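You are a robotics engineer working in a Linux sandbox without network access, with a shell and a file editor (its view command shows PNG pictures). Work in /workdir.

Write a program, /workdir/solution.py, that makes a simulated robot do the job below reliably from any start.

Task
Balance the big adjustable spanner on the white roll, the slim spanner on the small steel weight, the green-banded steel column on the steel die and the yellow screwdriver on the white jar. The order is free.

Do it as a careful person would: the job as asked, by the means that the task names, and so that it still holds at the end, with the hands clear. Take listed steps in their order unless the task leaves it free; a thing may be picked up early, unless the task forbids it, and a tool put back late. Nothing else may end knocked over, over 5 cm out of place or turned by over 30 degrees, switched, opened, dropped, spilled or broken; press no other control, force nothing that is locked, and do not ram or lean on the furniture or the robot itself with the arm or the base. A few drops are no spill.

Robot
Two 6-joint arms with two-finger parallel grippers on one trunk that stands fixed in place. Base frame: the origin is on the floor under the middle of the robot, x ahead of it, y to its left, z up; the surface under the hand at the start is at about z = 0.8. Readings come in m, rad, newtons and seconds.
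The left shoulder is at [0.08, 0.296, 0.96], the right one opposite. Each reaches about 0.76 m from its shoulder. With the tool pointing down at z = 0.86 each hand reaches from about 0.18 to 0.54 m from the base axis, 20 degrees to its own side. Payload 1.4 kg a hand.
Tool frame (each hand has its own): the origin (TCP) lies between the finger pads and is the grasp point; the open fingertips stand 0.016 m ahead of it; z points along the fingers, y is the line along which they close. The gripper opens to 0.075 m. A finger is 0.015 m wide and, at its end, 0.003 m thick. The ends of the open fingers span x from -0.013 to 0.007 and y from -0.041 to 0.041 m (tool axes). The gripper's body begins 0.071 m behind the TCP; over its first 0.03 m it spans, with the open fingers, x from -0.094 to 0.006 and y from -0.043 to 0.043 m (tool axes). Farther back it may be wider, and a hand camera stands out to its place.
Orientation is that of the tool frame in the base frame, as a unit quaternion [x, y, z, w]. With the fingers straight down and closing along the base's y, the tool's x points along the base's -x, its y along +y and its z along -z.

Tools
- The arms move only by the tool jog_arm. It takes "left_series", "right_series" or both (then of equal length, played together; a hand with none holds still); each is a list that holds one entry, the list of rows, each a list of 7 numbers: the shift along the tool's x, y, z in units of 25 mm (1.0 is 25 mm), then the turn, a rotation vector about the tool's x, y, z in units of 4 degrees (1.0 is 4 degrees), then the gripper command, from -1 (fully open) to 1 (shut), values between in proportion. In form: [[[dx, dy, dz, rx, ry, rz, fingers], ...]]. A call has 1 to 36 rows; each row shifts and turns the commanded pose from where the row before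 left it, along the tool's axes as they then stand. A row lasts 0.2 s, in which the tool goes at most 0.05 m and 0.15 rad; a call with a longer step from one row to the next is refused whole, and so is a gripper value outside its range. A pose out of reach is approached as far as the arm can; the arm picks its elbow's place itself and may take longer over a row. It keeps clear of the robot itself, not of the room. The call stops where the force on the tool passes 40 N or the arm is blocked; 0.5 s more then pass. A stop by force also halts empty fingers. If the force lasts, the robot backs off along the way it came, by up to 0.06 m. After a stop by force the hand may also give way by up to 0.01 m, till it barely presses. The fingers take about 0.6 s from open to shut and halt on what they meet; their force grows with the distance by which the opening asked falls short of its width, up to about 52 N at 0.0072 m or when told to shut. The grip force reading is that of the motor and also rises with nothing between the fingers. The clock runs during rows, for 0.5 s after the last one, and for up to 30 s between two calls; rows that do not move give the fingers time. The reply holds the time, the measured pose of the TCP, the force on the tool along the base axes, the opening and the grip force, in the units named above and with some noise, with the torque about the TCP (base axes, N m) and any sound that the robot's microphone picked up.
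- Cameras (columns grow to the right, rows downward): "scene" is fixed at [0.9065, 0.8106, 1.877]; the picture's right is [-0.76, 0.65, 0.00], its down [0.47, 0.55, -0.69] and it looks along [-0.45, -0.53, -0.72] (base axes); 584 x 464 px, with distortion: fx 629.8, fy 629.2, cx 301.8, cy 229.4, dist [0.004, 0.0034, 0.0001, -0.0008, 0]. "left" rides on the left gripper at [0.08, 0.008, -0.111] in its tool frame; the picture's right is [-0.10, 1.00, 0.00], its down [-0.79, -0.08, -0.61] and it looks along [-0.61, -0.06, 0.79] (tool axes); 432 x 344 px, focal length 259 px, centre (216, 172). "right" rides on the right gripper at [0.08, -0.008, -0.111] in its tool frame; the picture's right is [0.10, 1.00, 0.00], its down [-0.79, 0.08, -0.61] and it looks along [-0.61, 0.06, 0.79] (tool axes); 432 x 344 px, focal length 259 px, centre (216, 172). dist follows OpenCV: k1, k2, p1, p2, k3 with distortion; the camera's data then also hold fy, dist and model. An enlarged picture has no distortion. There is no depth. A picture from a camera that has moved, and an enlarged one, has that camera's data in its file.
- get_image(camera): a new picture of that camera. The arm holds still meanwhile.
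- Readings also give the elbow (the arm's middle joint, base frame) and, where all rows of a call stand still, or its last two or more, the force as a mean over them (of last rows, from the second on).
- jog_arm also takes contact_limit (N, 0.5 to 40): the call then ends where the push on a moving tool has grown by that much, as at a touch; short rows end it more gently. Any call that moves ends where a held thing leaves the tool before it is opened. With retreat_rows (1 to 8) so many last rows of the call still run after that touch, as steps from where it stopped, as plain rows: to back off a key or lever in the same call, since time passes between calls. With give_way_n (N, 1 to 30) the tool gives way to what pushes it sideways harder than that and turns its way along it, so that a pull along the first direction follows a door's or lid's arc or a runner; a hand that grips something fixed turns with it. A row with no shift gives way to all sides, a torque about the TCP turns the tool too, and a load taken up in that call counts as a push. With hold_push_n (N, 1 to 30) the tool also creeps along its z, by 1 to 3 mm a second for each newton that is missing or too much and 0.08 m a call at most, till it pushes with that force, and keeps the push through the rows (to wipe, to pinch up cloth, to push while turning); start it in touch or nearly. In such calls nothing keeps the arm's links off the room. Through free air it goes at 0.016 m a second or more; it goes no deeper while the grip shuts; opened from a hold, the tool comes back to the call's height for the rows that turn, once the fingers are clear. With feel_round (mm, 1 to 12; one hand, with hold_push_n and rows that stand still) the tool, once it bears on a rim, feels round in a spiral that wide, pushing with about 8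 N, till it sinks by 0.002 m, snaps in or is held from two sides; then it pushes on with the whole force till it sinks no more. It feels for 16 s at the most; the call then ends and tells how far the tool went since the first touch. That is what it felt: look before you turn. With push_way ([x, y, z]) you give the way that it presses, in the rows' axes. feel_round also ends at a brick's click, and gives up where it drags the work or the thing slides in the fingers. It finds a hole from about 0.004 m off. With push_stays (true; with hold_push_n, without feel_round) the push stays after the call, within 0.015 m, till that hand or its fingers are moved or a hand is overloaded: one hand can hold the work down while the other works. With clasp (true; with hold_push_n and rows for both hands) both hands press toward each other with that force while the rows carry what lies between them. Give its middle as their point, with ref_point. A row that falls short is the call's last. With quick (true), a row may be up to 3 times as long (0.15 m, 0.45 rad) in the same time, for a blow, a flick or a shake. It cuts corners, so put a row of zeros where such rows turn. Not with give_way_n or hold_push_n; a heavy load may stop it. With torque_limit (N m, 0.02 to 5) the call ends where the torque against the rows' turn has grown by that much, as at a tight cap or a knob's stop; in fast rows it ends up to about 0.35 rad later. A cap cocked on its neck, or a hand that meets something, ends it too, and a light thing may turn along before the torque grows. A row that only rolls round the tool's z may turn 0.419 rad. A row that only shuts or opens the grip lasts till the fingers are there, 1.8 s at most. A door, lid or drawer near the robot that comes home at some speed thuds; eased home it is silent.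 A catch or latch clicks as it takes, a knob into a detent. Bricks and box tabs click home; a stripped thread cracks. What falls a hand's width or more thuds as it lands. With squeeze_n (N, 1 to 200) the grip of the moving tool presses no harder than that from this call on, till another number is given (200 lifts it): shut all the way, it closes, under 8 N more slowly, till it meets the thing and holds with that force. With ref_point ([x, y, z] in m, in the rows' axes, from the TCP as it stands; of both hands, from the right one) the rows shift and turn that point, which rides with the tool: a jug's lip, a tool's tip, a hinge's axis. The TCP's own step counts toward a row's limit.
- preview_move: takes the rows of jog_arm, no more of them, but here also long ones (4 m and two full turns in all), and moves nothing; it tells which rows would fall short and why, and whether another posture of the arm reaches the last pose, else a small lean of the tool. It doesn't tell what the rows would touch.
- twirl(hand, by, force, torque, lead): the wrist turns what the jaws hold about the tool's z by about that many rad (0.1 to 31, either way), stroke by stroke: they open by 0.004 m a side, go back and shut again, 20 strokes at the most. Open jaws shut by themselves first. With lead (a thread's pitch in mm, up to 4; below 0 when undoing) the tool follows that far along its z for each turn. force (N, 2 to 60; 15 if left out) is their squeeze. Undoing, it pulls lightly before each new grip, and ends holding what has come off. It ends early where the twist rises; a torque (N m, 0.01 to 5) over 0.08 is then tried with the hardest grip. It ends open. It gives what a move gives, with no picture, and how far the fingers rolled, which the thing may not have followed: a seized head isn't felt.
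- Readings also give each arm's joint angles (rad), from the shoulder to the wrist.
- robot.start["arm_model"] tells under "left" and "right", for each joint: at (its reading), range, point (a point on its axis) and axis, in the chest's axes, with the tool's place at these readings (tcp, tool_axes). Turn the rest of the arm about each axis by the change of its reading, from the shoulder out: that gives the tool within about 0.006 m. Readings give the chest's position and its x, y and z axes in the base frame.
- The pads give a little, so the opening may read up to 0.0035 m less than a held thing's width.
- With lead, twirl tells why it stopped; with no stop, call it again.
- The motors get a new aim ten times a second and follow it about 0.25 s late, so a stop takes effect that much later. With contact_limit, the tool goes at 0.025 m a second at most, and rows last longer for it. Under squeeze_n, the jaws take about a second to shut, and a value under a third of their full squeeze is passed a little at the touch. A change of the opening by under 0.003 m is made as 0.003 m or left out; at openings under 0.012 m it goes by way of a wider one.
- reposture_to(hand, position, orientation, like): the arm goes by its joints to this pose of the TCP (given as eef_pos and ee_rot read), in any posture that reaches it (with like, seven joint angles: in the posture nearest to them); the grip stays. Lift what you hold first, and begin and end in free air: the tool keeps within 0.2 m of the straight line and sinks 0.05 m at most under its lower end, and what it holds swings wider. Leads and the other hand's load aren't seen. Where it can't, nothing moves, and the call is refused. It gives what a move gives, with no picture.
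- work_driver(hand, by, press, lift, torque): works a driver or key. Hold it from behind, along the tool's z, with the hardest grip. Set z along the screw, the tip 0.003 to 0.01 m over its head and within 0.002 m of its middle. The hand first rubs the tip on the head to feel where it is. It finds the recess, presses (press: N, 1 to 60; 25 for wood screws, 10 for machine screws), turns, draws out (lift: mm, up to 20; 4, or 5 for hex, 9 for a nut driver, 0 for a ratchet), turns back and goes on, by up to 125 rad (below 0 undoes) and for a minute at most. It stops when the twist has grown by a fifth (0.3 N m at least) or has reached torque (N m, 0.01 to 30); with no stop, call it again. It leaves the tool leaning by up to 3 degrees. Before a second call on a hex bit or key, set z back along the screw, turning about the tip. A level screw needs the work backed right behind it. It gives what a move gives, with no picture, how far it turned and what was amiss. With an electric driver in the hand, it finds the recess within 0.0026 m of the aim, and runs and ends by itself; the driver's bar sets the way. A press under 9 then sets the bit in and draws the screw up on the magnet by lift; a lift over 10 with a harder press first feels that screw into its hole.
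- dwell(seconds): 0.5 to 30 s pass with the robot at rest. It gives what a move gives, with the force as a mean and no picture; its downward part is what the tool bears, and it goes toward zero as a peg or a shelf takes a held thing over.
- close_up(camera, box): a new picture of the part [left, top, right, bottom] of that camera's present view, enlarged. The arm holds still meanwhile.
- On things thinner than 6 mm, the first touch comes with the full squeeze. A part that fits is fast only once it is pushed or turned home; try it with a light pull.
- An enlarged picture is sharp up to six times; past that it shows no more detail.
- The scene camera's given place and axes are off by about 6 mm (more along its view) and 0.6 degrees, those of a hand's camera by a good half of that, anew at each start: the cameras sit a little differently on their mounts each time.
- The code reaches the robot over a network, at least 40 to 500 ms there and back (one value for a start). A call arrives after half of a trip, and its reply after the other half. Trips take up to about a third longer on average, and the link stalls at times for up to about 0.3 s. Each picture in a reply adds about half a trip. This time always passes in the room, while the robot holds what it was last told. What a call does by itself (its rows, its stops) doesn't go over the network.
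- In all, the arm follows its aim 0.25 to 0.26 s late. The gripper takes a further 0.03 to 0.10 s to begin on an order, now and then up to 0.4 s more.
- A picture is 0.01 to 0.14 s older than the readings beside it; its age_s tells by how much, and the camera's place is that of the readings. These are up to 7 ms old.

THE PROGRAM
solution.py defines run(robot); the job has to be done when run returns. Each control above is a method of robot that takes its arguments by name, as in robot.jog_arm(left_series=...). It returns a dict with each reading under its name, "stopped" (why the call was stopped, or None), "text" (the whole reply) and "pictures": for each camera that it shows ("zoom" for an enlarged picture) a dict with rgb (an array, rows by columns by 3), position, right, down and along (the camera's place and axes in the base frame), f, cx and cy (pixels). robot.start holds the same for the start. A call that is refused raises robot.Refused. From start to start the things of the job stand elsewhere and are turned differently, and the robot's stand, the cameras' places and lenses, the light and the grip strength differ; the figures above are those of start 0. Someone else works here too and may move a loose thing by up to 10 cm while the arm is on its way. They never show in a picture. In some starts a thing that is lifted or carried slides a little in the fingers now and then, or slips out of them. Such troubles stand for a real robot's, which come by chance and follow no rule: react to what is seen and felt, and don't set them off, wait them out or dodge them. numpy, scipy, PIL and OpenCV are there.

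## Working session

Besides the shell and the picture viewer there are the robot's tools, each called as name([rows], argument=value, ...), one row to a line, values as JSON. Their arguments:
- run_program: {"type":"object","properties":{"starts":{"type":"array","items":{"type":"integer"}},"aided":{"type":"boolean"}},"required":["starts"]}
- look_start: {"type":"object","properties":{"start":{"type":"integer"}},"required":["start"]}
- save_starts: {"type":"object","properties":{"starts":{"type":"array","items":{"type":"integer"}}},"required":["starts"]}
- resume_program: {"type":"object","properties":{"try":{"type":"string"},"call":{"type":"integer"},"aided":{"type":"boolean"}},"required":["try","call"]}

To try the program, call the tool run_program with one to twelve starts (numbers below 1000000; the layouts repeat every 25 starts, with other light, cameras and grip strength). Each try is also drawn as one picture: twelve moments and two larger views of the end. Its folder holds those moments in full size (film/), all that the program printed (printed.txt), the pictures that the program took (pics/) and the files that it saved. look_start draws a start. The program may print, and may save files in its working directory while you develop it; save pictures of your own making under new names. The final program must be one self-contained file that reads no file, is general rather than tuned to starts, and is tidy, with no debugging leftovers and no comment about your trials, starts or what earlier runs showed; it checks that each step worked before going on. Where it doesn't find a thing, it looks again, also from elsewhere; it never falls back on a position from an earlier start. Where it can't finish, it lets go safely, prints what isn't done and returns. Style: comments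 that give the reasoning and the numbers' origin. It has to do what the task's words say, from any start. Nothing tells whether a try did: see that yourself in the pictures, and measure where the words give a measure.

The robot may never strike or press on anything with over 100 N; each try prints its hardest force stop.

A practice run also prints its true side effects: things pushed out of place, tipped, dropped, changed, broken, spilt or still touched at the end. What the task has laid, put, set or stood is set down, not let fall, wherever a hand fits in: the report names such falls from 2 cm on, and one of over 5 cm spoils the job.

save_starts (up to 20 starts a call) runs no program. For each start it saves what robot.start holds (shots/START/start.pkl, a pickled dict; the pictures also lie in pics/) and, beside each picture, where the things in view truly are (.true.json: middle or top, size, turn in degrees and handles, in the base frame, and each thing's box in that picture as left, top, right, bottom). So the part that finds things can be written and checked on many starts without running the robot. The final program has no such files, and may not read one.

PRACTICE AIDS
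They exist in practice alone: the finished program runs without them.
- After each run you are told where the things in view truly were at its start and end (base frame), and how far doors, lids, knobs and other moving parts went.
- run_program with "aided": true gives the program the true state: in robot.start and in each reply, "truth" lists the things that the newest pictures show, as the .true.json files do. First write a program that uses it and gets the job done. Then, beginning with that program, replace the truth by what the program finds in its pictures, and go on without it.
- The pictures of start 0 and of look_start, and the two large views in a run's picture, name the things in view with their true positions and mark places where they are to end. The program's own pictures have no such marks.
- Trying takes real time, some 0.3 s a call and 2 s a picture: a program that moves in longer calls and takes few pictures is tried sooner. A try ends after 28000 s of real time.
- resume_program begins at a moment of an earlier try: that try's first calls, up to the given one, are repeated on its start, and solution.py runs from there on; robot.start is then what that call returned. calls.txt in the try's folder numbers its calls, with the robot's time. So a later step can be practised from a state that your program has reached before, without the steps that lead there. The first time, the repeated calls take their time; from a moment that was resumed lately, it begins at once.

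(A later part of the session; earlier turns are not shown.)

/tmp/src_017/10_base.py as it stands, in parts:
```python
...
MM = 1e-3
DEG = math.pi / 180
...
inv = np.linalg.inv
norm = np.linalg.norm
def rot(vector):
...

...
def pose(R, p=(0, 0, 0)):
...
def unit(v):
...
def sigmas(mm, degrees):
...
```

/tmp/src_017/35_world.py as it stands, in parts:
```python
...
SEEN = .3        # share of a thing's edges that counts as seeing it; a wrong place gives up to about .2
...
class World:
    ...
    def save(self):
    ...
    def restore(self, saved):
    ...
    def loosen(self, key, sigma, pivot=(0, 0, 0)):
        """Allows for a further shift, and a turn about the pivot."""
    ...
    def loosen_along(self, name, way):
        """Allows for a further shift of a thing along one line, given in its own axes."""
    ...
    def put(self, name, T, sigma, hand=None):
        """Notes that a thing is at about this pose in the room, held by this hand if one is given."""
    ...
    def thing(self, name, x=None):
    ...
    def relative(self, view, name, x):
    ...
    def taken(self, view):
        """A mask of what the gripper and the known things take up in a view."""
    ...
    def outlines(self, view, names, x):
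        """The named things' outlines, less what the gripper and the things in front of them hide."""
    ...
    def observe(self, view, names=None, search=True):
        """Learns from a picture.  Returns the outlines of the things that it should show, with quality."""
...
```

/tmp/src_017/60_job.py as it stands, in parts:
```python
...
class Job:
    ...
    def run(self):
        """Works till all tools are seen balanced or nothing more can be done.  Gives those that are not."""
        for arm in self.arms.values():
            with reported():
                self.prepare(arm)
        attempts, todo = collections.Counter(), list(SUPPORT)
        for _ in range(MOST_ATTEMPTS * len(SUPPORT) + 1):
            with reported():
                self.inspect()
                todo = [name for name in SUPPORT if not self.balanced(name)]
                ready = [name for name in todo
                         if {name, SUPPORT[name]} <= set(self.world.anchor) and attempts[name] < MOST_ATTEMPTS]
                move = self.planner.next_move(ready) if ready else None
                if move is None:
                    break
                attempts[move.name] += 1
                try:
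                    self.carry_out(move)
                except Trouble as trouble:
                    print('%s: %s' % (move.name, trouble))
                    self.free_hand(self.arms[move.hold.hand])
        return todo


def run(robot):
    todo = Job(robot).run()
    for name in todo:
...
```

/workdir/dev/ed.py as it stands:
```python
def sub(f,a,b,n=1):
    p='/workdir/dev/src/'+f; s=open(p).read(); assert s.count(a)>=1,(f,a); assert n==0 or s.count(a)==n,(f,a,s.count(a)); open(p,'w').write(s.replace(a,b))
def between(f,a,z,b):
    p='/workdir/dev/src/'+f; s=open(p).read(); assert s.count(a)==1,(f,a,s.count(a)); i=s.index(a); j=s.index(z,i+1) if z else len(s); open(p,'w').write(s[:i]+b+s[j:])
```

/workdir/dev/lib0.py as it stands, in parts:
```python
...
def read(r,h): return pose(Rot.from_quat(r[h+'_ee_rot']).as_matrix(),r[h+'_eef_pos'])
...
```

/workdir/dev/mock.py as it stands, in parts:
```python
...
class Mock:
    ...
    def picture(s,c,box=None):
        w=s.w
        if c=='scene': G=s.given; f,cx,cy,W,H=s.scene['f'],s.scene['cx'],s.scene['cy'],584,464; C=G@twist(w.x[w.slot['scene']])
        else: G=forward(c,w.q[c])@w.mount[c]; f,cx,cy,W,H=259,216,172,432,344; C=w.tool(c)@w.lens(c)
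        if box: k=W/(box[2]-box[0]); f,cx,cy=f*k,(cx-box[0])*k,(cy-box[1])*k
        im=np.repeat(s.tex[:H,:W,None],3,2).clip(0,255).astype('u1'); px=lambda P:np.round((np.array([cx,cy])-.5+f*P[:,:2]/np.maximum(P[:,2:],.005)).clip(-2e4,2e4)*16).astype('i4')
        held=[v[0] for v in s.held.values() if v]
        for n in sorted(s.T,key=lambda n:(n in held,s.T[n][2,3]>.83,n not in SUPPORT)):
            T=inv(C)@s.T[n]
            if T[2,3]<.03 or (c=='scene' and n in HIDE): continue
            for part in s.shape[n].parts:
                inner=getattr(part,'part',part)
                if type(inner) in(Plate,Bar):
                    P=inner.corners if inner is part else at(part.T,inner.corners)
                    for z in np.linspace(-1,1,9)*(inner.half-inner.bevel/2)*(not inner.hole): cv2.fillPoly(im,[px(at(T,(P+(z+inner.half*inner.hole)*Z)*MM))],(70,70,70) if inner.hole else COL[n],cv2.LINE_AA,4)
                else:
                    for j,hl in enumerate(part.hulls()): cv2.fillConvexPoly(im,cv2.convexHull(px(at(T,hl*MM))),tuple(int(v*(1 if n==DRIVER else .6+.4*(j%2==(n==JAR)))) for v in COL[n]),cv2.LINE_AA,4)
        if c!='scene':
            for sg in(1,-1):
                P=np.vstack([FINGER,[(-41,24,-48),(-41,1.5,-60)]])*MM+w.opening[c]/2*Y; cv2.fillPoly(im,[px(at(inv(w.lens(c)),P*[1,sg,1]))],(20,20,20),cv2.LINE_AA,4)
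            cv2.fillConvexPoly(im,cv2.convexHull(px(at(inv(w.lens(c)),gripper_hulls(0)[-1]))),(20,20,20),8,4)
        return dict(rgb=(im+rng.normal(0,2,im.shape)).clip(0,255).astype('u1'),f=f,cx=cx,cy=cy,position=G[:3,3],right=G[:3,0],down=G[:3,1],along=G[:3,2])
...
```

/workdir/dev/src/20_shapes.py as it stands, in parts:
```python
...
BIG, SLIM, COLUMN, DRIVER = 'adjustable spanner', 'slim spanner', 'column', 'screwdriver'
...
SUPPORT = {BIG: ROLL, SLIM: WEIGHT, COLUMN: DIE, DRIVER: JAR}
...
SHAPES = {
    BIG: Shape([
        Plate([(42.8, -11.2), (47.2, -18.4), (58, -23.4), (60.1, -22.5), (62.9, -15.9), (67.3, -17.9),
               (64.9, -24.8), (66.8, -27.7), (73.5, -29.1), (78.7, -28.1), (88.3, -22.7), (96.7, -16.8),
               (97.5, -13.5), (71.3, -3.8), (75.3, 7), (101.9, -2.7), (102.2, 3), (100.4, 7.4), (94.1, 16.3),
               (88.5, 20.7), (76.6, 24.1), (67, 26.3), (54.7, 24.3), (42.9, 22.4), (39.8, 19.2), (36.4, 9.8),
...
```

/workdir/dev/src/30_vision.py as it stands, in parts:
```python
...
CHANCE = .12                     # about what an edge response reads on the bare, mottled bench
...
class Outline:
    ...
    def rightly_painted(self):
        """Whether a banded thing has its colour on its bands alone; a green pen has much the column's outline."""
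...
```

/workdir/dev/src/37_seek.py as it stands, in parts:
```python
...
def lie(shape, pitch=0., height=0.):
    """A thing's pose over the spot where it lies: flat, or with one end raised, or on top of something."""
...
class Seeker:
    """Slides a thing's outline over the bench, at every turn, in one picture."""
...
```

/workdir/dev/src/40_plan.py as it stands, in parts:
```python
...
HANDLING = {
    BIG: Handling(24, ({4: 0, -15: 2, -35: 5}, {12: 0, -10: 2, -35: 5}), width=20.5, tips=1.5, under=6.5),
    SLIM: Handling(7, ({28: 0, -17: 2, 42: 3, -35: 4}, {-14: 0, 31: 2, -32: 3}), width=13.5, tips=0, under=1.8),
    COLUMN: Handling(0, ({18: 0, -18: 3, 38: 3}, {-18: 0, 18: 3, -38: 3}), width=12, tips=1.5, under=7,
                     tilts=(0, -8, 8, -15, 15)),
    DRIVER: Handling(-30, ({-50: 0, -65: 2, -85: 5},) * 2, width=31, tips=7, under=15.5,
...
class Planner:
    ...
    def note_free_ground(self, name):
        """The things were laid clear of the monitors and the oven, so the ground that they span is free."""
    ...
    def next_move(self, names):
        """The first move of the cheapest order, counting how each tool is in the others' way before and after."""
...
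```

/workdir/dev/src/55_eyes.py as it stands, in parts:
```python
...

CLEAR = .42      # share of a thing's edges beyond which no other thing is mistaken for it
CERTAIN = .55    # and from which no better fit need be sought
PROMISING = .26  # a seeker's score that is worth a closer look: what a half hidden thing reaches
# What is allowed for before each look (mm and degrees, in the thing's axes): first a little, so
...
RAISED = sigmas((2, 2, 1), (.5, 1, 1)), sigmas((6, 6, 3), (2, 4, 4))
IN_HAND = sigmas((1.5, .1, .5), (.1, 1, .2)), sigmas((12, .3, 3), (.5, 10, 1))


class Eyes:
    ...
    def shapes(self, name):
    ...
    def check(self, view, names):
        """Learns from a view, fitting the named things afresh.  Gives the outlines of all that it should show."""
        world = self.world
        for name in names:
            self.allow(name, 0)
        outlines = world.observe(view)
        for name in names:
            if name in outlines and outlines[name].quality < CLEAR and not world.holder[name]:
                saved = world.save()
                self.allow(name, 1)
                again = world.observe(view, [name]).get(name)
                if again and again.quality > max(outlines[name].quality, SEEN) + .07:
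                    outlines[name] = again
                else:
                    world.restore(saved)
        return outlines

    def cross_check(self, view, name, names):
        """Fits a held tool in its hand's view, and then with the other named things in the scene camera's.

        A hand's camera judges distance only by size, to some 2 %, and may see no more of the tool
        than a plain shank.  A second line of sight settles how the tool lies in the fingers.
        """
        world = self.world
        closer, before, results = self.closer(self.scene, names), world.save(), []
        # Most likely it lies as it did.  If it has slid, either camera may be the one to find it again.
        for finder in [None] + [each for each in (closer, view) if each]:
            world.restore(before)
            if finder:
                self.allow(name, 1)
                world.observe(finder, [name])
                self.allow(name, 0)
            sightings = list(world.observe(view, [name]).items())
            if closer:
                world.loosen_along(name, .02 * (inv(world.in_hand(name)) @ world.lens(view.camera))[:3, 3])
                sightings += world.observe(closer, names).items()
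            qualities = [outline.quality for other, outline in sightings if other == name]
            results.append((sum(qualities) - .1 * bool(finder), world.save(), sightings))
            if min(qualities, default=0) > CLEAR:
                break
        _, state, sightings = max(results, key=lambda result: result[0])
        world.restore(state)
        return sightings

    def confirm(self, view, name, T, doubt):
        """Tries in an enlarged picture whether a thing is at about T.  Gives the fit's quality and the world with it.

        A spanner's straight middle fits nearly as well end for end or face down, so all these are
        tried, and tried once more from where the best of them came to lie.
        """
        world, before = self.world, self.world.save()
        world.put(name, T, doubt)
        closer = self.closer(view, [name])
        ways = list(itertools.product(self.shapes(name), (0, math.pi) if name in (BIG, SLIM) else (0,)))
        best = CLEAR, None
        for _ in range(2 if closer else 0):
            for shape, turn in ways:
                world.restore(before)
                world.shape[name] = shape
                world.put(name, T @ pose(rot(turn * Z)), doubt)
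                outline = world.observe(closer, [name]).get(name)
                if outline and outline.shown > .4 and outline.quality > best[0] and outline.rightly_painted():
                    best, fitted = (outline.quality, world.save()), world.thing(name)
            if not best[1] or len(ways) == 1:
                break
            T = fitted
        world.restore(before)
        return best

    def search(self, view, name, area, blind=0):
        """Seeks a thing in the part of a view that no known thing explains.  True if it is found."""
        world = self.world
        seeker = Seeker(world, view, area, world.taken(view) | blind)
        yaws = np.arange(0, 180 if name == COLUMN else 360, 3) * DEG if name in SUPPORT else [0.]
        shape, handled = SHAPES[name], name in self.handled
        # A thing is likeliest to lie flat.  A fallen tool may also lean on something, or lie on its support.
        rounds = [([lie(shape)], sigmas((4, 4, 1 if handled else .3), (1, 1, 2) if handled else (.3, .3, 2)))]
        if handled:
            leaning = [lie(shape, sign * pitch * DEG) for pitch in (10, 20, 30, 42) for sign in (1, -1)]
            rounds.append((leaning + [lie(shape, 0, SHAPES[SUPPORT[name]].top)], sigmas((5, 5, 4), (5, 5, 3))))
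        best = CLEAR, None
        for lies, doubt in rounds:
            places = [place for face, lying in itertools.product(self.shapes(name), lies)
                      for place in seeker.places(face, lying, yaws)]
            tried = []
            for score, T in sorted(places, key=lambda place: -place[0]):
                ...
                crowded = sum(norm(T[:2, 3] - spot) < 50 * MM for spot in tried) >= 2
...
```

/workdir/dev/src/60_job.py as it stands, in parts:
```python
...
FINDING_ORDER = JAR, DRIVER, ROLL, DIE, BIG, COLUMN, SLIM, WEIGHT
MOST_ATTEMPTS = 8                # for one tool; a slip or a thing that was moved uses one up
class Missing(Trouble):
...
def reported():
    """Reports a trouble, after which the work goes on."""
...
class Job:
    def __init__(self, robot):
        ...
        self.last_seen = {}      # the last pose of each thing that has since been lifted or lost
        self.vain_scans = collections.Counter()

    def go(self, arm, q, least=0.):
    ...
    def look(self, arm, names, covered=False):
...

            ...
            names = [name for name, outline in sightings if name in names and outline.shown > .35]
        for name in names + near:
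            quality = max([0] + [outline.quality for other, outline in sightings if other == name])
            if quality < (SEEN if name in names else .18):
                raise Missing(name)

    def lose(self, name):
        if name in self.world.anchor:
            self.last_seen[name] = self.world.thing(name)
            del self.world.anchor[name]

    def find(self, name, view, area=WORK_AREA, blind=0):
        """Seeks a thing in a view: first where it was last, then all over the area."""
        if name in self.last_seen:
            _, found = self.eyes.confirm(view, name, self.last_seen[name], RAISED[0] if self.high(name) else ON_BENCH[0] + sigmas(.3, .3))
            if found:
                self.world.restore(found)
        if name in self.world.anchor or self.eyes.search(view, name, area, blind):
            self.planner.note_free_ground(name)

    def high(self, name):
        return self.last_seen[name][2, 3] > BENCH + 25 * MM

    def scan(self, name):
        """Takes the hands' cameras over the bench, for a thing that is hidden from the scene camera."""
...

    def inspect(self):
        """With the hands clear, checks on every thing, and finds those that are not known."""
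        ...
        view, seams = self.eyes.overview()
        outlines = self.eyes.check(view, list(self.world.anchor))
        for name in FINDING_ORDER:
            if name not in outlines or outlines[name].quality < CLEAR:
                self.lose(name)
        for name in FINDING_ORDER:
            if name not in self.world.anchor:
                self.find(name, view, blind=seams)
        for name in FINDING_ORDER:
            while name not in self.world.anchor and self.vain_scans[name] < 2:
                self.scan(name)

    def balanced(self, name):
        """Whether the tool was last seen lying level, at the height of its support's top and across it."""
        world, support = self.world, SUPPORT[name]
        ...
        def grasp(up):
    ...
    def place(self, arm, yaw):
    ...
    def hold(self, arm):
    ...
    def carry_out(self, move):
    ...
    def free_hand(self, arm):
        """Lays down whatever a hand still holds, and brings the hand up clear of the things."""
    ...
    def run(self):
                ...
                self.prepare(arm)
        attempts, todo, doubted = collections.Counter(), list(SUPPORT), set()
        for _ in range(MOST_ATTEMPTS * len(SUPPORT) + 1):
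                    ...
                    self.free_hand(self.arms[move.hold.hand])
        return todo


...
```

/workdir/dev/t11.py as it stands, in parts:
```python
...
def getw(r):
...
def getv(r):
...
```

```bash
cd /workdir; python - <<'EOF'
import re,glob,collections
D=collections.defaultdict(list); G=collections.defaultdict(list); N=collections.Counter()
for f in glob.glob('runs/019*/log.txt'):
    for l in open(f):
        if re.search(r'\]\s+x n|SLID',l):
            q=re.findall(r'(adj|sli|col|scr) ([\d.]+)/([\d.]+)',l); N[re.search(r' n(\d+)',l)[1]]+=1
            D[q[0][0]].append((round(sum(float(x[1]) for x in q)/len(q),2),[x[1]+'/'+x[2] for x in q]))
for f in glob.glob('runs/01[6-9]*/log.txt'):
    for l in open(f):
        m=re.search(r'v\d+ grasp.* w[\d.]+ (adj|sli|col|scr) ([\d.]+)',l)
        if m: G[m[1]].append(float(m[2]))
print(N)
for n in D: print(n,len(D[n]),sorted(D[n])[:5]); print('   lying',sorted(G[n])[:14])
EOF
sed -n '/\[48\] \* MOVE/,/\[91\]/p' runs/020_start104/log.txt | cut -c1-150; grep -h 'touch' runs/01[6-9]*/log.txt | grep True | sed 's/.*err//; s/lag.*//' | tr -d '[]' | awk '{print $3}' | sort -n | tr '\n' ' '
```

```text
Counter({'2': 94, '1': 14, '8': 7, '5': 3})
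adj 30 [(0.49, ['0.40/0.44', '0.59/0.60']), (0.52, ['0.48/0.73', '0.57/0.87']), (0.53, ['0.45/0.44', '0.61/0.57']), (0.53, ['0.48/0.43', '0.59/0.58']), (0.53, ['0.48/0.73', '0.59/0.88'])]
   lying [0.06, 0.1, 0.16, 0.18, 0.21, 0.29, 0.49, 0.52, 0.52, 0.53, 0.53, 0.55, 0.55, 0.55]
sli 31 [(0.46, ['0.59/0.25', '0.34/0.32']), (0.49, ['0.58/0.48', '0.41/0.42']), (0.53, ['0.58/0.25', '0.49/0.35']), (0.55, ['0.65/0.24', '0.44/0.28']), (0.55, ['0.67/0.24', '0.43/0.28'])]
   lying [0.06, 0.14, 0.16, 0.51, 0.52, 0.53, 0.53, 0.54, 0.54, 0.55, 0.55, 0.56, 0.56, 0.56]
scr 31 [(0.46, ['0.47/0.50', '0.46/0.23']), (0.47, ['0.47/0.50', '0.47/0.23']), (0.47, ['0.50/0.49', '0.45/0.23']), (0.53, ['0.49/0.49', '0.58/0.17']), (0.54, ['0.51/0.51', '0.56/0.27'])]
   lying [0.29, 0.29, 0.49, 0.5, 0.51, 0.53, 0.53, 0.53, 0.53, 0.53, 0.53, 0.54, 0.54, 0.54]
col 26 [(0.4, ['0.56/0.46', '0.23/0.19']), (0.45, ['0.54/0.46', '0.36/0.23']), (0.46, ['0.56/0.46', '0.35/0.24']), (0.49, ['0.42/0.53', '0.57/0.26']), (0.51, ['0.61/0.45', '0.40/0.25'])]
   lying [0.48, 0.48, 0.49, 0.5, 0.5, 0.5, 0.51, 0.51, 0.52, 0.52, 0.52, 0.52, 0.52, 0.53]
[48] * MOVE slim right f1 g-14 l0 t0 0.0
[51]   v44 grasp [ 46.2  -3.8 143.8  -1.6  -1.3  -4.4] w31.6 sli 0.44
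[54]   v46 grasp [33.5  1.  78.  -0.9 -0.1  0.3] w31.6 sli 0.40
[59]     descend  n=4 err [ 0.2 -0.1  0.9] lag [1.1 0.8 4.8]
[61]   v48 grasp [ 0.9 -0.6 31.7 -0.7  0.1 -1.9] w31.6 sli 0.44
[67]     descend  n=6 err [ 0.3 -0.4 -0.6] lag [2.8 1.  5.8]
[69]   v50 grasp [-0.7 -0.8  8.  -0.6 -0.   0.7] w31.6 sli 0.41
[81]     touch True n=12 err [-1.6 -0.7 -3.3] lag [-0.7  0.5  4.3]
[85] * SLID n8 [ 0.6 -0.   3.4  0.   0.1 -0. ] sli 0.26/0.48 sli 0.31/0.54
[85]   v53  inhand [ 28.6  -0.9  10.9  -0.  -19.5  -3.9] w14.5 sli 0.31
[91] * SLID n8 [ 28.6  -0.9  10.9  -0.  -19.5  -3.9] sli 0.17/0.40 sli 0.39/0.40
-0.8 -0.7 -0.2 0.1 0.2 0.3 0.4 0.5 0.6 0.6 0.6 0.7 0.7 0.7 0.7 0.7 0.8 0.9 0.9 1.1 1.3 1.3 1.4 1.5 1.6 1.7 1.7 1.7 1.8 1.8 1.8 2. 2. 2.1 2.3 2.4 2.7 2.8 2.9 3.1 3.6 3.7 3.8 4.4 16.1 
```

```bash
cd /workdir; cat > /tmp/e6.py <<'EOF'
exec(open('/workdir/dev/ed.py').read())
between('55_eyes.py','    def confirm(','    def search(','''    def confirm(self, view, name, T, doubt):
        """Tries in an enlarged picture whether a thing is at about T.  Gives the fit's merit and the world with it.

        A spanner's straight middle fits nearly as well end for end or face down, so all these are
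        tried, and tried once more from where the best of them came to lie.  A tool that has been
        lifted may lie on top of something, so it is lastly tried at any depth and slope.
        """
        world, before = self.world, self.world.save()
        world.put(name, T, doubt)
        closer = self.closer(view, [name])
        ways = list(itertools.product(self.shapes(name), (0, math.pi) if name in (BIG, SLIM) else (0,)))
        merit, best = SEEN, None
        for free in [False, False] + [True] * (name in self.handled):
            for shape, turn in ways if closer else []:
                world.restore(before)
                world.shape[name] = shape
                world.put(name, T @ pose(rot(turn * Z)), doubt)
                if free:
                    world.loosen(name, sigmas(3, (2, 10, 5)))
                    world.loosen_along(name, 40 * MM * unit(inv(world.relative(view, name, world.x))[:3, 3]))
                outline = world.observe(closer, [name]).get(name)
                if outline and outline.shown > .4 and outline.quality - BETTER * free > merit:
                    if outline.rightly_painted():
                        merit, best, fitted = outline.quality - BETTER * free, world.save(), world.thing(name)
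            if not best:
                break
            T = fitted
        world.restore(before)
        return merit, best if merit > CLEAR else None

''')
sub('55_eyes.py',"CLEAR = .42 ","CLEAR = .4  ")
sub('55_eyes.py',"PROMISING = .26","BETTER = .07     # a gain in that share which mere freedom of movement does not bring\nPROMISING = .26")
sub('55_eyes.py',"SEEN) + .07:","SEEN) + BETTER:")
sub('55_eyes.py',"sum(qualities) - .1 * bool(finder)","sum(qualities) - 2 * BETTER * bool(finder)")
between('60_job.py',"        for name in names + near:","    def lose(",'''        for name in names + near:
            quality = max([0] + [outline.quality for other, outline in sightings if other == name])
            # A tool that has been moved along itself still shows many of its edges in place.
            if quality < (SEEN - CHANCE if name not in names else CLEAR if name in SUPPORT else SEEN):
                raise Missing(name)

''')
between('60_job.py',"        outlines = self.eyes.check(view, list(self.world.anchor))","        for name in FINDING_ORDER:\n            while",'''        outlines = self.eyes.check(view, list(self.world.anchor))
        for name in FINDING_ORDER:
            if name not in outlines or outlines[name].quality < CLEAR:
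                self.lose(name)
        # A doubted thing that seems not to have moved may be misjudged from here; a hand's camera decides.
        disputed, self.doubted = self.doubted & set(self.world.anchor), set()
        for name in FINDING_ORDER:
            if name not in self.world.anchor:
                self.find(name, view, blind=seams)
        for name in sorted(disputed):
            self.lose(name)
            self.scan(name)
''')
sub('60_job.py',"        self.vain_scans = collections.Counter()\n","        self.doubted = set()     # things that may not be where the scene camera has them\n        self.vain_scans = collections.Counter()\n")
between('60_job.py',"        attempts, todo, doubted","        return todo",'''        attempts, todo = collections.Counter(), list(SUPPORT)
        for _ in range(MOST_ATTEMPTS * len(SUPPORT) + 1):
            with reported():
                self.inspect()
                todo = [name for name in SUPPORT if not self.balanced(name)]
                ready = [name for name in todo
                         if {name, SUPPORT[name]} <= set(self.world.anchor) and attempts[name] < MOST_ATTEMPTS]
                if not ready:
                    break
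                move = self.planner.next_move(ready)
                if move is None:         # a closer look may yet show a way
                    self.doubted.update(ready)
                    attempts.update({name: MOST_ATTEMPTS // 2 for name in ready})
                    continue
                attempts[move.name] += 1
                try:
                    self.carry_out(move)
                except Trouble as trouble:
                    print('%s: %s' % (move.name, trouble))
                    self.free_hand(self.arms[move.hold.hand])
''')
sub('60_job.py','''                raise Missing(name)

    def lose''','''                self.doubted.add(name)
                raise Missing(name)

    def lose''')
sub('60_job.py','''            del self.world.anchor[name]
''','''            del self.world.anchor[name]
        self.doubted.discard(name)
''')
EOF
python /tmp/e6.py
sed -i "s/tuple(int(v\*(1 if n==DRIVER else .6+.4\*(j%2==(n==JAR)))) for v in COL\[n\])/tuple(int(v*(1 if n==DRIVER else .6+.4*(j%2==(n==JAR)))) for v in (COL[n] if not(n==COLUMN and abs(hl[:,0]).max()>31 or n==DRIVER and -90<hl[:,0].mean()<-24) else (150,150,150)))/" dev/mock.py
cat > /tmp/t10.py <<'EOF'
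exec(open('/workdir/dev/t11.py').read())
class E(Eyes):
    def __init__(s,w,sc): s.world=w; s.sc=sc; s.handled=set(SUPPORT); s.scene=None
    def closer(s,view,names): return s.sc
def test(tag,r,n):
    w=getw(r); T=w.thing(n); del w.anchor[n]; v=getv(r); t=time.time()
    q,st=E(w,v).confirm(v,n,T,sigmas((4,4,1),(1,1,2)))
    if st: w.restore(st); T=w.thing(n)
    print(tag,n[:3],'%.2f'%q,bool(st),'z %.0f p %.0f'%(T[2,3]*1e3,math.asin(T[2,0])/DEG),end=' | ',flush=True)
R=pickle.load(open('runs/020_start104/rec.pkl','rb'))
for i,n in((6,DRIVER),(7,DRIVER),(8,DRIVER),(13,DRIVER),(25,BIG),(26,COLUMN),(28,COLUMN),(30,COLUMN),(38,SLIM),(69,SLIM)): test(i,R[i],n)
print()
for d,n,off,ok,r in pickle.load(open('/tmp/conf.pkl','rb'))[::3]:
    if n in SUPPORT: test(d+'F'*(off>25),r,n)
EOF
python /tmp/t10.py
```

```text
6 scr 0.40 False z 816 p 0 | 7 scr 0.50 True z 816 p -0 | 8 scr 0.30 False z 816 p 0 | 13 scr 0.30 False z 832 p 10 | 25 adj 0.57 True z 808 p 1 | 26 col 0.30 False z 807 p 0 | 28 col 0.45 True z 809 p -0 | 30 col 0.30 False z 807 p 0 | 38 sli 0.56 True z 844 p 0 | 69 sli 0.64 True z 804 p -0 | 
t14 scr 0.58 True z 816 p 1 | t14 adj 0.71 True z 810 p 1 | t14F col 0.30 False z 807 p 0 | t14 sli 0.62 True z 804 p 0 | t19 scr 0.64 True z 817 p -0 | t19 adj 0.74 True z 808 p 2 | t19 sli 0.61 True z 803 p -2 | 100 scr 0.75 True z 819 p 1 | 100 adj 0.72 True z 810 p 1 | 100 col 0.68 True z 808 p -1 | 107 sli 0.69 True z 804 p -0 | 108 scr 0.67 True z 816 p -1 | 108 adj 0.68 True z 808 p 0 | 115 scr 0.53 True z 836 p 4 | 115 adj 0.30 False z 808 p 0 | 115 sli 0.49 True z 803 p -0 | 115F adj 0.30 False z 808 p 0 | 115 adj 0.53 True z 780 p -7 | 115 col 0.62 True z 806 p -1 | 118F scr 0.30 False z 816 p 0 | 118F col 0.30 False z 807 p 0 | 122 scr 0.55 True z 816 p -1 | 122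 col 0.63 True z 810 p 1 | 122 adj 0.66 True z 808 p 1 | 122F adj 0.60 True z 814 p 2 | 100 scr 0.74 True z 819 p 1 | 100 adj 0.72 True z 810 p 1 | 100 sli 0.63 True z 803 p -1 | 100 adj 0.68 True z 809 p 1 | 101 scr 0.66 True z 815 p -0 | 101 adj 0.66 True z 806 p 1 | 101F col 0.30 False z 807 p 0 | 101 adj 0.66 True z 806 p 1 | 103 sli 0.72 True z 804 p -2 | 104 scr 0.53 True z 818 p -0 | 104 adj 0.70 True z 807 p 1 | 104F col 0.30 False z 807 p 0 | 104F col 0.30 False z 820 p 10 | 105 scr 0.64 True z 816 p 1 | 105 adj 0.60 True z 807 p 1 | 105F col 0.30 False z 807 p 0 | 109 sli 0.62 True z 804 p -0 | 112F col 0.30 False z 807 p 0 | 112 sli 0.55 True z 803 p -1 | 112F adj 0.30 False z 807 p 0 | 133 sli 0.57 True z 803 p -1 | 
```

```bash
cd /workdir; cat > /tmp/e7.py <<'EOF'
exec(open('/workdir/dev/ed.py').read())
between('55_eyes.py','    def confirm(',None,'''    def confirm(self, view, name, T, doubt):
        """Tries in an enlarged picture whether a thing is at about T.  Gives the fit's quality and the world with it.

        A spanner's straight middle fits nearly as well end for end or face down, so all these are
        tried, and tried once more from where the best of them came to lie.
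        """
        world, before = self.world, self.world.save()
        world.put(name, T, doubt)
        closer = self.closer(view, [name])
        ways = list(itertools.product(self.shapes(name), (0, math.pi) if name in (BIG, SLIM) else (0,)))
        quality, best = SEEN, None
        for _ in range(2 if closer else 0):
            for shape, turn in ways:
                world.restore(before)
                world.shape[name] = shape
                world.put(name, T @ pose(rot(turn * Z)), doubt)
                outline = world.observe(closer, [name]).get(name)
                if outline and outline.shown > .4 and outline.quality > quality and outline.rightly_painted():
                    quality, best, fitted = outline.quality, world.save(), world.thing(name)
            if not best:
                break
            T = fitted
        world.restore(before)
        return quality, best

    def chances(self, name, area):
        """How a thing may lie, in the order of trying: area, poses over the spot, their doubt, and a handicap."""
        shape = SHAPES[name]
        if name not in self.handled:
            return [(area, [lie(shape)], sigmas((4, 4, .3), (.3, .3, 2)), 0)]
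        # A fallen tool may lean on something.  It may also lie on its support, where from one
        # side it looks much as if it lay on the bench behind; so that is tried first.
        leaning = [lie(shape, sign * pitch * DEG) for pitch in (10, 20, 30, 42) for sign in (1, -1)]
        chances = [(area, [lie(shape)], FALLEN, 0), (area, leaning, sigmas((5, 5, 4), (5, 5, 3)), BETTER)]
        if SUPPORT[name] in self.world.anchor:
            middle = self.world.thing(SUPPORT[name])[:2, 3]
            reach = abs(HANDLING[name].balance) + SHAPES[SUPPORT[name]].radius
            on_top = lie(shape, 0, SHAPES[SUPPORT[name]].top)
            chances.insert(0, (np.array([middle - reach, middle + reach]), [on_top], FALLEN, BETTER))
        return chances

    def search(self, view, name, area, blind=0):
        """Seeks a thing in the part of a view that no known thing explains.  True if it is found."""
        world, mask = self.world, self.world.taken(view) | blind
        yaws = np.arange(0, 180 if name == COLUMN else 360, 3) * DEG if name in SUPPORT else [0.]
        merit, best = CLEAR, None
        for part, lies, doubt, handicap in self.chances(name, area):
            if merit >= CERTAIN:
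                break
            seeker, tried = Seeker(world, view, part, mask), []
            places = [place for face, lying in itertools.product(self.shapes(name), lies)
                      for place in seeker.places(face, lying, yaws)]
            for score, T in sorted(places, key=lambda place: -place[0]):
                # No spot is tried more than twice, lest something that looks alike crowd out the thing itself.
                crowded = sum(norm(T[:2, 3] - spot) < 50 * MM for spot in tried) >= 2
                if score > PROMISING and merit < CERTAIN and len(tried) < 6 and not crowded:
                    tried.append(T[:2, 3])
                    quality, found = self.confirm(view, name, T, doubt)
                    if quality - handicap > merit:
                        merit, best = quality - handicap, found
        if best:
            world.restore(best)
        return bool(best)


''')
sub('55_eyes.py',"(12, .3, 3), (.5, 10, 1))\n","(12, .3, 3), (.5, 10, 1))\nFALLEN = sigmas((4, 4, 1), (1, 1, 2))\n")
between('60_job.py',"        if name in self.last_seen:\n            _, found","    def scan(",'''        if name in self.last_seen:
            quality, found = self.eyes.confirm(view, name, self.last_seen[name], RAISED[0])
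            if quality > CLEAR:
                self.world.restore(found)
        if name in self.world.anchor or self.eyes.search(view, name, area, blind):
            self.planner.note_free_ground(name)

''')
EOF
python /tmp/e7.py; grep -n 'high(' dev/src/*.py
```

```text
(no output)
```

```bash
cd /workdir; ls; ls dev dev/src; wc -l dev/src/*.py; ls runs | tail -5
```

```text
dev
log.txt
pics
runs
shots
solution.py
start0
viz
dev:
dbg.py
ed.py
exp1.py
exp2.py
exp3.py
exp4.py
exp5.py
hook.py
kin0.py
lg.sh
lib0.py
load.py
mk.sh
mock.py
plot.py
r_d.py
r_d2.py
rect.py
refine.py
refine2.py
refine3.py
reg.pkl
reg2.pkl
sheet.py
sol_017.py
src
t1.py
t10.py
t11.py
t12.py
t13.py
t2.py
t3.py
t4.py
t5.py
t6.py
t7.py
t8.py
t9.py
tab.py
tab2.py
vis0.py
vs.py

dev/src:
10_base.py
20_shapes.py
30_vision.py
35_world.py
37_seek.py
40_plan.py
50_arm.py
55_eyes.py
60_job.py
  124 dev/src/10_base.py
  240 dev/src/20_shapes.py
  154 dev/src/30_vision.py
  242 dev/src/35_world.py
   85 dev/src/37_seek.py
  308 dev/src/40_plan.py
  162 dev/src/50_arm.py
  158 dev/src/55_eyes.py
  320 dev/src/60_job.py
 1793 total
019_start105
019_start109
019_start112
019_start133
020_start104
```

```bash
cd /workdir; cat dev/src/10_base.py dev/src/20_shapes.py
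```

```text
"""Balance four tools on four supports.

The eight things are found by fitting their outlines to the edges in the pictures.  The same fits
tell how far each arm truly is from its readings, so a tool is grasped, and then lowered on to its
support, by what the hand's own camera sees.  Each tool is looked at again once the hand is clear.
"""
import collections
import contextlib
import functools
import itertools
import math

import cv2
import numpy as np
from scipy.spatial.transform import Rotation

MM = 1e-3
DEG = math.pi / 180
BENCH = 0.8                      # height of the bench top, from the task

# ---------------------------------------------------------------------------------------------
# Geometry.  A pose is a 4 x 4 matrix.

X, Y, Z = np.eye(3)
inv = np.linalg.inv
norm = np.linalg.norm


def rot(vector):
    return cv2.Rodrigues(np.asarray(vector, float))[0]


def rotvec(R):
    return Rotation.from_matrix(R).as_rotvec()


def pose(R, p=(0, 0, 0)):
    T = np.eye(4)
    T[:3, :3], T[:3, 3] = R, p
    return T


def shift(p):
    return pose(np.eye(3), p)


def twist(v):
    return pose(rot(v[3:]), v[:3])


def at(T, points):
    return np.asarray(points) @ T[:3, :3].T + T[:3, 3]


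def unit(v):
    return v / np.maximum(norm(v, axis=-1, keepdims=True), 1e-12)


def heading(T):
    return math.atan2(T[1, 0], T[0, 0])


def sigmas(mm, degrees):
    return np.r_[np.broadcast_to(mm, 3) * MM, np.broadcast_to(degrees, 3) * DEG]


# ---------------------------------------------------------------------------------------------
# The arms' kinematics, in closed form.  Lengths and joint ranges are those of the robot's
# "arm_model"; the third of its seven joints never moves and is left out.

SIDE = {'left': 1, 'right': -1}
SHOULDER = {hand: np.array([0.06, 0.3 * side, 0.96]) for hand, side in SIDE.items()}
UPPER, FORE, BEND = 0.264, math.hypot(0.245, 0.06), math.atan2(0.06, 0.245)
OFFSET, WRIST = 0.02, 0.074
TOOL = np.array([0.044, 0, 0.1663])          # from the wrist to the TCP, in tool axes
DOWN = np.diag([-1., 1, -1])                 # the tool's axes with the fingers straight down
# The elbow is straight at 0.24 rad; below 0.55 the controller no longer follows exactly.
Q_LOW = np.array([-2.58, -1.53, 0.55, -1.536, 0.035, -2.059])
Q_HIGH = np.array([3.0, 2.059, 3.05, 1.536, 3.1, 2.059])


def forward(hand, q):
    side = SIDE[hand]
    swing, pitch, fore = rot(-side * q[0] * Z), q[1] + q[2] + q[3] - math.pi, q[1] + q[2] - BEND
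    wrist = [OFFSET + UPPER * math.sin(q[1]) + FORE * math.sin(fore) - WRIST * math.sin(pitch), 0,
             UPPER * math.cos(q[1]) + FORE * math.cos(fore) - WRIST * math.cos(pitch)]
    R = swing @ rot(pitch * Y) @ rot(side * (q[4] - math.pi / 2) * X) @ rot(side * q[5] * Z) @ DOWN
    return pose(R, SHOULDER[hand] + swing @ wrist + R @ TOOL)


def inverse(hand, T):
    """The joint angles for a pose of the tool, or None if it is out of reach."""
    side = SIDE[hand]
    x, y, z = T[:3, 3] - T[:3, :3] @ TOOL - SHOULDER[hand]
    swing = math.atan2(y, x)
    M = rot(-swing * Z) @ T[:3, :3] @ DOWN
    pitch = math.atan2(M[0, 2], M[2, 2])
    r, z = math.hypot(x, y) - OFFSET + WRIST * math.sin(pitch), z + WRIST * math.cos(pitch)
    cosine = (r * r + z * z - UPPER ** 2 - FORE ** 2) / (2 * UPPER * FORE)
    if abs(cosine) > 1:
        return None
    fold = math.acos(cosine)
    lift = math.atan2(r, z) - math.atan2(FORE * math.sin(fold), UPPER + FORE * cosine)
    return np.array([-side * swing, lift, fold + BEND, pitch + math.pi - lift - fold - BEND,
                     math.acos(np.clip(side * M[1, 2], -1, 1)), side * math.atan2(M[1, 0], M[1, 1])])


def slack(q):
    """How far (rad) a posture is from the nearest limit; 10 mm of spare reach count as 0.1 rad."""
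    if q is None:
        return -1.
    most, now = (math.sqrt(UPPER ** 2 + FORE ** 2 + 2 * UPPER * FORE * math.cos(a - BEND)) for a in (Q_LOW[2], q[2]))
    return min((q - Q_LOW).min(), (Q_HIGH - q).min(), (most - now) / .1)


def elbow(hand, q):
    out = [OFFSET + UPPER * math.sin(q[1]), 0, UPPER * math.cos(q[1])]
    return SHOULDER[hand] + rot(-SIDE[hand] * q[0] * Z) @ out


def read_pose(reply, hand):
    return pose(Rotation.from_quat(reply[hand + '_ee_rot']).as_matrix(), reply[hand + '_eef_pos'])


# ---------------------------------------------------------------------------------------------
# Shapes.  Each part, given in mm, tells which edges it shows to an eye: as points, their
# directions, and weights for how surely an edge is to be seen there.

def dotted(corners, step):
    """Points every `step` along a line through the corners, with the line's direction at each."""
    points, directions = [], []
    for a, b in zip(corners, corners[1:]):
        n = max(1, round(norm(b - a) / step))
        points.append(a + np.outer((np.arange(n) + .5) / n, b - a))
        directions.append(np.tile(unit(b - a), (n, 1)))
    return np.vstack(points), np.vstack(directions)


def circle(x, r, n, way=1):
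    return [(x + r * math.sin(a), -r * math.cos(a)) for a in way * np.arange(n) * 2 * math.pi / n]


class Turned:
    """A body of revolution with the profile (r, z); `rims` weighs the rims that show as creases."""

    def __init__(self, profile, rims, step):
        self.profile, self.rims, self.step = np.array(profile, float), rims, step

    def edges(self, eye):
        far, bearing = math.hypot(eye[0], eye[1]), math.atan2(eye[1], eye[0])
        slopes = np.vstack([[1, 0], np.diff(self.profile, axis=0), [-1, 0]])
        P, D, W = [], [], []
        for i, (r, z) in enumerate(self.profile):
            n = max(16, int(2 * math.pi * r / self.step))
            a = (np.arange(n) + .5) * 2 * math.pi / n
            below, above = (dz * (far * np.cos(a) - r) > dr * (eye[2] - z) for dr, dz in slopes[i:i + 2])
            cos, sin = np.cos(a + bearing), np.sin(a + bearing)
            P.append(np.c_[r * cos, r * sin, np.full(n, z)])
            D.append(np.c_[-sin, cos, np.zeros(n)])
            # A foot's outline merges with its shadow.
            W.append(np.where(below != above, 1 if z else .6, below * self.rims.get(i, 0)))
        for (r, z), (dr, dz) in zip(self.profile, slopes[1:]):
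            cos = (r + dr / max(dz, 1e-6) * (eye[2] - z)) / far
            if abs(cos) < 1 and dz > 1.4:
                for a in bearing + math.acos(cos), bearing - math.acos(cos):
                    out = np.array([math.cos(a), math.sin(a), 0])
                    points, directions = dotted([r * out + z * Z, (r + dr) * out + (z + dz) * Z], self.step)
                    P.append(points)
                    D.append(directions)
                    W.append(np.ones(len(points)))
        return np.vstack(P), np.vstack(D), np.concatenate(W)

    def inside(self, points):
        x, y, z = np.moveaxis(points, -1, 0)
        radii = [np.interp(z + d, self.profile[:, 1], self.profile[:, 0], 0, 0) for d in (-.1, .1)]
        return np.hypot(x, y) < np.minimum(*radii) - .15

    def hulls(self):
        rings = [np.c_[circle(0, r, 16), np.full(16, z)] for r, z in self.profile]
        return [np.vstack(pair) for pair in zip(rings, rings[1:])]


class Plate:
    """An outline (material on its left), `half` thick to each side, its edges rounded by `bevel`."""

    def __init__(self, outline, half, step=2.5, bevel=0., hole=False):
        self.corners = np.c_[outline, np.zeros(len(outline))]
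        self.half, self.bevel, self.hole = half, bevel, hole
        self.P, self.D = dotted(np.vstack([self.corners, self.corners[:1]]), step)

    def edges(self, eye):
        out = np.cross(self.D, Z)
        if self.bevel:
            graze = unit(np.cross(self.D, eye - self.P))
            graze *= np.sign((graze * out).sum(1))[:, None]
            P = self.P + self.bevel * (graze - out) + (self.half - self.bevel) * np.sign(graze[:, 2:]) * Z
            return P, self.D, np.ones(len(P))
        facing = ((eye - self.P) * out).sum(1) > 0
        near = np.sign(eye[2]) * self.half * Z
        return (np.vstack([self.P + near, self.P - near]), np.vstack([self.D, self.D]),
                np.r_[facing | (abs(eye[2]) > self.half), facing * (0 if self.hole else .4)])

    def inside(self, points):
        return np.zeros(points.shape[:-1], bool)

    def hulls(self):
        return [] if self.hole else [np.vstack([self.corners + self.half * Z, self.corners - self.half * Z])]


class Bar(Plate):
    """The stretch of a spanner between its ends: two rounded flanks, given as (x, half width)."""

    def __init__(self, widths, half, bevel):
        flanks = [[(x, w) for x, w in widths[::-1]], [(x, -w) for x, w in widths]]
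        super().__init__(sum(flanks, []), half, bevel=bevel)
        dots = [dotted(np.c_[flank, np.zeros(len(flank))], 3.5) for flank in flanks]
        self.P, self.D = map(np.vstack, zip(*dots))


class Nut(Plate):
    """A hexagonal prism."""

    def __init__(self, radius, half):
        super().__init__(circle(0, radius, 6), half)
        self.radius = radius

    def edges(self, eye):
        parts = [super().edges(eye)]
        flats = np.cross(np.roll(self.corners, -1, 0) - self.corners, Z)
        facing = ((eye - self.corners) * flats).sum(1) > 0
        for corner, a, b in zip(self.corners, facing, np.roll(facing, 1)):
            P, D = dotted([corner - self.half * Z, corner + self.half * Z], 2.5)
            parts.append((P, D, np.full(len(P), .5 * (a or b))))
        return map(np.concatenate, zip(*parts))

    def inside(self, points):
        return (norm(points[..., :2], axis=-1) < .85 * self.radius) & (abs(points[..., 2]) < self.half - .1)


class Moved:
    """A part whose own axes are carried into the thing's by the matrix T."""

    def __init__(self, part, T):
        self.part, self.T = part, T

    def edges(self, eye):
        P, D, W = self.part.edges(at(inv(self.T), eye))
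        return at(self.T, P), unit(D @ self.T[:3, :3].T), W

    def inside(self, points):
        return self.part.inside(at(inv(self.T), points))

    def hulls(self):
        return [at(self.T, hull) for hull in self.part.hulls()]


def laid(part, origin=(0, 0, 0), dip=0.):
    """A part laid down with its own z along the thing's x, dipping by some degrees."""
    return Moved(part, pose(rot(dip * DEG * Y) @ np.c_[-Z, Y, X], origin))


# A colour, spots on a thing that have it, and spots that must not.
Paint = collections.namedtuple('Paint', 'colour spots bare', defaults=[()])


class Shape:
    """A thing's parts.  `rest` is its origin's height over the bench."""

    def __init__(self, parts, rest=0., paint=None):
        self.parts, self.rest, self.paint = parts, rest * MM, paint
        self.hulls = [hull * MM for part in parts for hull in part.hulls()]
        self.points = np.vstack(self.hulls)
        self.top, self.radius = self.points[:, 2].max(), self.points[:, 1].max()

    def edges(self, eye):
        eye = eye / MM
        P, D, W = map(np.concatenate, zip(*(part.edges(eye) for part in self.parts)))
        P, D, W = P[W > 0], D[W > 0], W[W > 0]
        rays = P[:, None] + unit(eye - P)[:, None] * np.geomspace(.4, 70, 26)[:, None]
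        free = ~np.any([part.inside(rays).any(1) for part in self.parts], 0)
        return P[free] * MM, D[free], W[free]


# The sizes were measured in enlarged pictures of the things, taken from several sides.  A tool's x
# runs along it, toward its jaws or blade; a support's origin is the middle of its foot.
BIG, SLIM, COLUMN, DRIVER = 'adjustable spanner', 'slim spanner', 'column', 'screwdriver'
ROLL, WEIGHT, DIE, JAR = 'roll', 'weight', 'die', 'jar'
SUPPORT = {BIG: ROLL, SLIM: WEIGHT, COLUMN: DIE, DRIVER: JAR}
GREEN, YELLOW, RED, WHITE = range(8, 12)     # numbered on from the eight directions of an edge
SHAPES = {
    BIG: Shape([
        Plate([(42.8, -11.2), (47.2, -18.4), (58, -23.4), (60.1, -22.5), (62.9, -15.9), (67.3, -17.9),
               (64.9, -24.8), (66.8, -27.7), (73.5, -29.1), (78.7, -28.1), (88.3, -22.7), (96.7, -16.8),
               (97.5, -13.5), (71.3, -3.8), (75.3, 7), (101.9, -2.7), (102.2, 3), (100.4, 7.4), (94.1, 16.3),
               (88.5, 20.7), (76.6, 24.1), (67, 26.3), (54.7, 24.3), (42.9, 22.4), (39.8, 19.2), (36.4, 9.8),
               (34.8, 3)], 7.3, 3),
        Plate([(55.7, 12.9), (70, 7.6), (63.3, -10.8), (48.9, -5.5)], 7.6, hole=True),
        Bar([(-105.4, 3.1), (-100.7, 9.2), (-95.5, 10.7), (-39, 9.8), (4, 9.7), (19, 10.4), (34, 12.4)], 4.4, 3.6),
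        Plate(circle(-93.1, 6, 10, -1), 4.5, hole=True)], rest=7.5),
    SLIM: Shape([
        Plate([(60.1, -4.5), (63.2, -9.1), (68.1, -12.5), (73.7, -13.5), (79.4, -12.4), (84.4, -9),
               (87.4, -4.6), (86.9, -2), (73.3, -5.6), (68, 0), (69.7, 7.4), (83.1, 10.7), (83.4, 12.6),
               (80.3, 15), (74.4, 16.4), (68.7, 15.6), (63.4, 12.3), (60, 7.1), (58.7, 1.2)], 2.65),
        Bar([(-66.5, 7), (-56, 5.9), (-33, 6.15), (10, 6.9), (45, 7.7), (61, 9.6)], 1.8, 1.7),
        Plate(circle(-76.4, 10.6, 20), 4),
        Plate(circle(-76.4, 7.3, 12, -1), 4, hole=True)], rest=3.7),
    COLUMN: Shape([
        laid(Turned([(4.1, -59.5), (4.1, -30.01), (4.8, -30), (4.8, 30), (4.1, 30.01), (4.1, 59.5)],
                    {2: 1.5, 3: 1.5}, 3)),
        laid(Nut(7.4, 9), -68.5 * X), laid(Nut(7.4, 9), 68.5 * X)],
        rest=7, paint=Paint(GREEN, [(x, y, 0) for x in (-26, -18, 18, 26) for y in (-2, 2)],
                            bare=[(x, 0, 0) for x in (-46, -38, 38, 46)])),
    DRIVER: Shape([
        laid(Turned([(5.3, -108.4), (11.8, -106.3), (14.8, -103.7), (16.7, -99.7), (16.5, -60), (15.8, -45),
                     (13.2, -31.7), (12.4, -22.2), (13.7, -12.9), (13.4, -9.1), (11.8, -6.2), (9.4, -4.7),
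                     (2.5, -4.6), (2.5, 90), (3.1, 105.4)], {12: .5}, 3.5), -3.6 * Z, dip=3.3)],
        rest=15.5, paint=Paint(YELLOW, [(x, y, 0) for x in (-99, -16, -9) for y in (-7, 7)], bare=[(-58, 0, 0)])),
    ROLL: Shape([
        Turned([(33.9, 0), (33.9, 40), (13, 40.01), (11, 40.02)], {0: 1, 1: 1, 2: 1, 3: .6}, 4)],
        paint=Paint(WHITE, [(x, y, 40) for x, y in circle(0, 24, 8)])),
    WEIGHT: Shape([
        Turned([(15, 0), (15, 30.7), (6.7, 32.4), (6.7, 37.2), (11.9, 40.6), (10.5, 46)],
               {0: .6, 1: 1, 4: 1, 5: 1}, 2)]),
    DIE: Shape([
        Turned([(24, 0), (24, 9.6), (22.4, 10.9), (21, 11), (21, 46), (20, 47.8), (6.5, 47.9),
                (6.5, 64.4), (5.3, 66)], {0: .5, 1: 1, 2: .5, 3: .5, 4: 1, 5: .5, 6: .5, 7: 1, 8: 1}, 2.5)]),
    JAR: Shape([
        Turned([(30, 0), (30, 70.7), (31, 71), (31, 83.5), (29.6, 85)], {0: .7, 2: 1, 3: 1, 4: .5}, 4)],
        paint=Paint(RED, [(x, y, 85) for x, y in circle(0, 24, 8)])),
}

# After a fall a spanner may lie on its other face, and the column a quarter turn further round.
TURNED_OVER = {name: Shape([Moved(part, pose(rot(degrees * DEG * X))) for part in SHAPES[name].parts],
                           rest, SHAPES[name].paint)
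               for name, degrees, rest in ((BIG, 180, 7.5), (SLIM, 180, 3.7), (COLUMN, 90, 6))}

# One finger in tool axes (mm), y counted outward from its pad: the outline that the hand's camera
# sees, from the far edge of the pad round the tip and back along the outer side.  The tip is where
# the task puts it; the rest was triangulated from pictures at several openings.
FINGER = np.array([(-41, 1.5, -26.4), (-8, 0, 11.5), (4.8, 0, 15.6), (6.4, 2.6, 14.6), (6.4, 7.6, -13),
                   (6.2, 22.6, -48)])


def finger_edges(opening):
    P, D = dotted(FINGER, 2)
    P = P * MM + opening / 2 * Y
    return np.vstack([P, P * [1, -1, 1]]), np.vstack([D, D * [1, -1, 1]]), np.ones(2 * len(P))


def box(*spans):
    return np.array(list(itertools.product(*spans))) * MM


WRIST_HULL, STALK_HULL = box((-94, 8), (-45, 45), (-95, -250)), box((8, 100), (-25, 25), (-98, -130))


def gripper_hulls(opening):
    """Convex pieces that cover the fingers and the rail on which they run, in tool axes."""
    slices = [[(x, y, z) for x in (far, 7) for y in (0, thick)]
              for far, thick, z in ((-4, 3, 16), (-29, 8, -12), (-60, 23, -50), (-60, 25, -66))]
    pieces = [np.array(a + b) * MM + opening / 2 * Y for a, b in zip(slices, slices[1:])]
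    return pieces + [piece * [1, -1, 1] for piece in pieces] + [box((-90, 8), (-65, 65), (-63, -95))]
```

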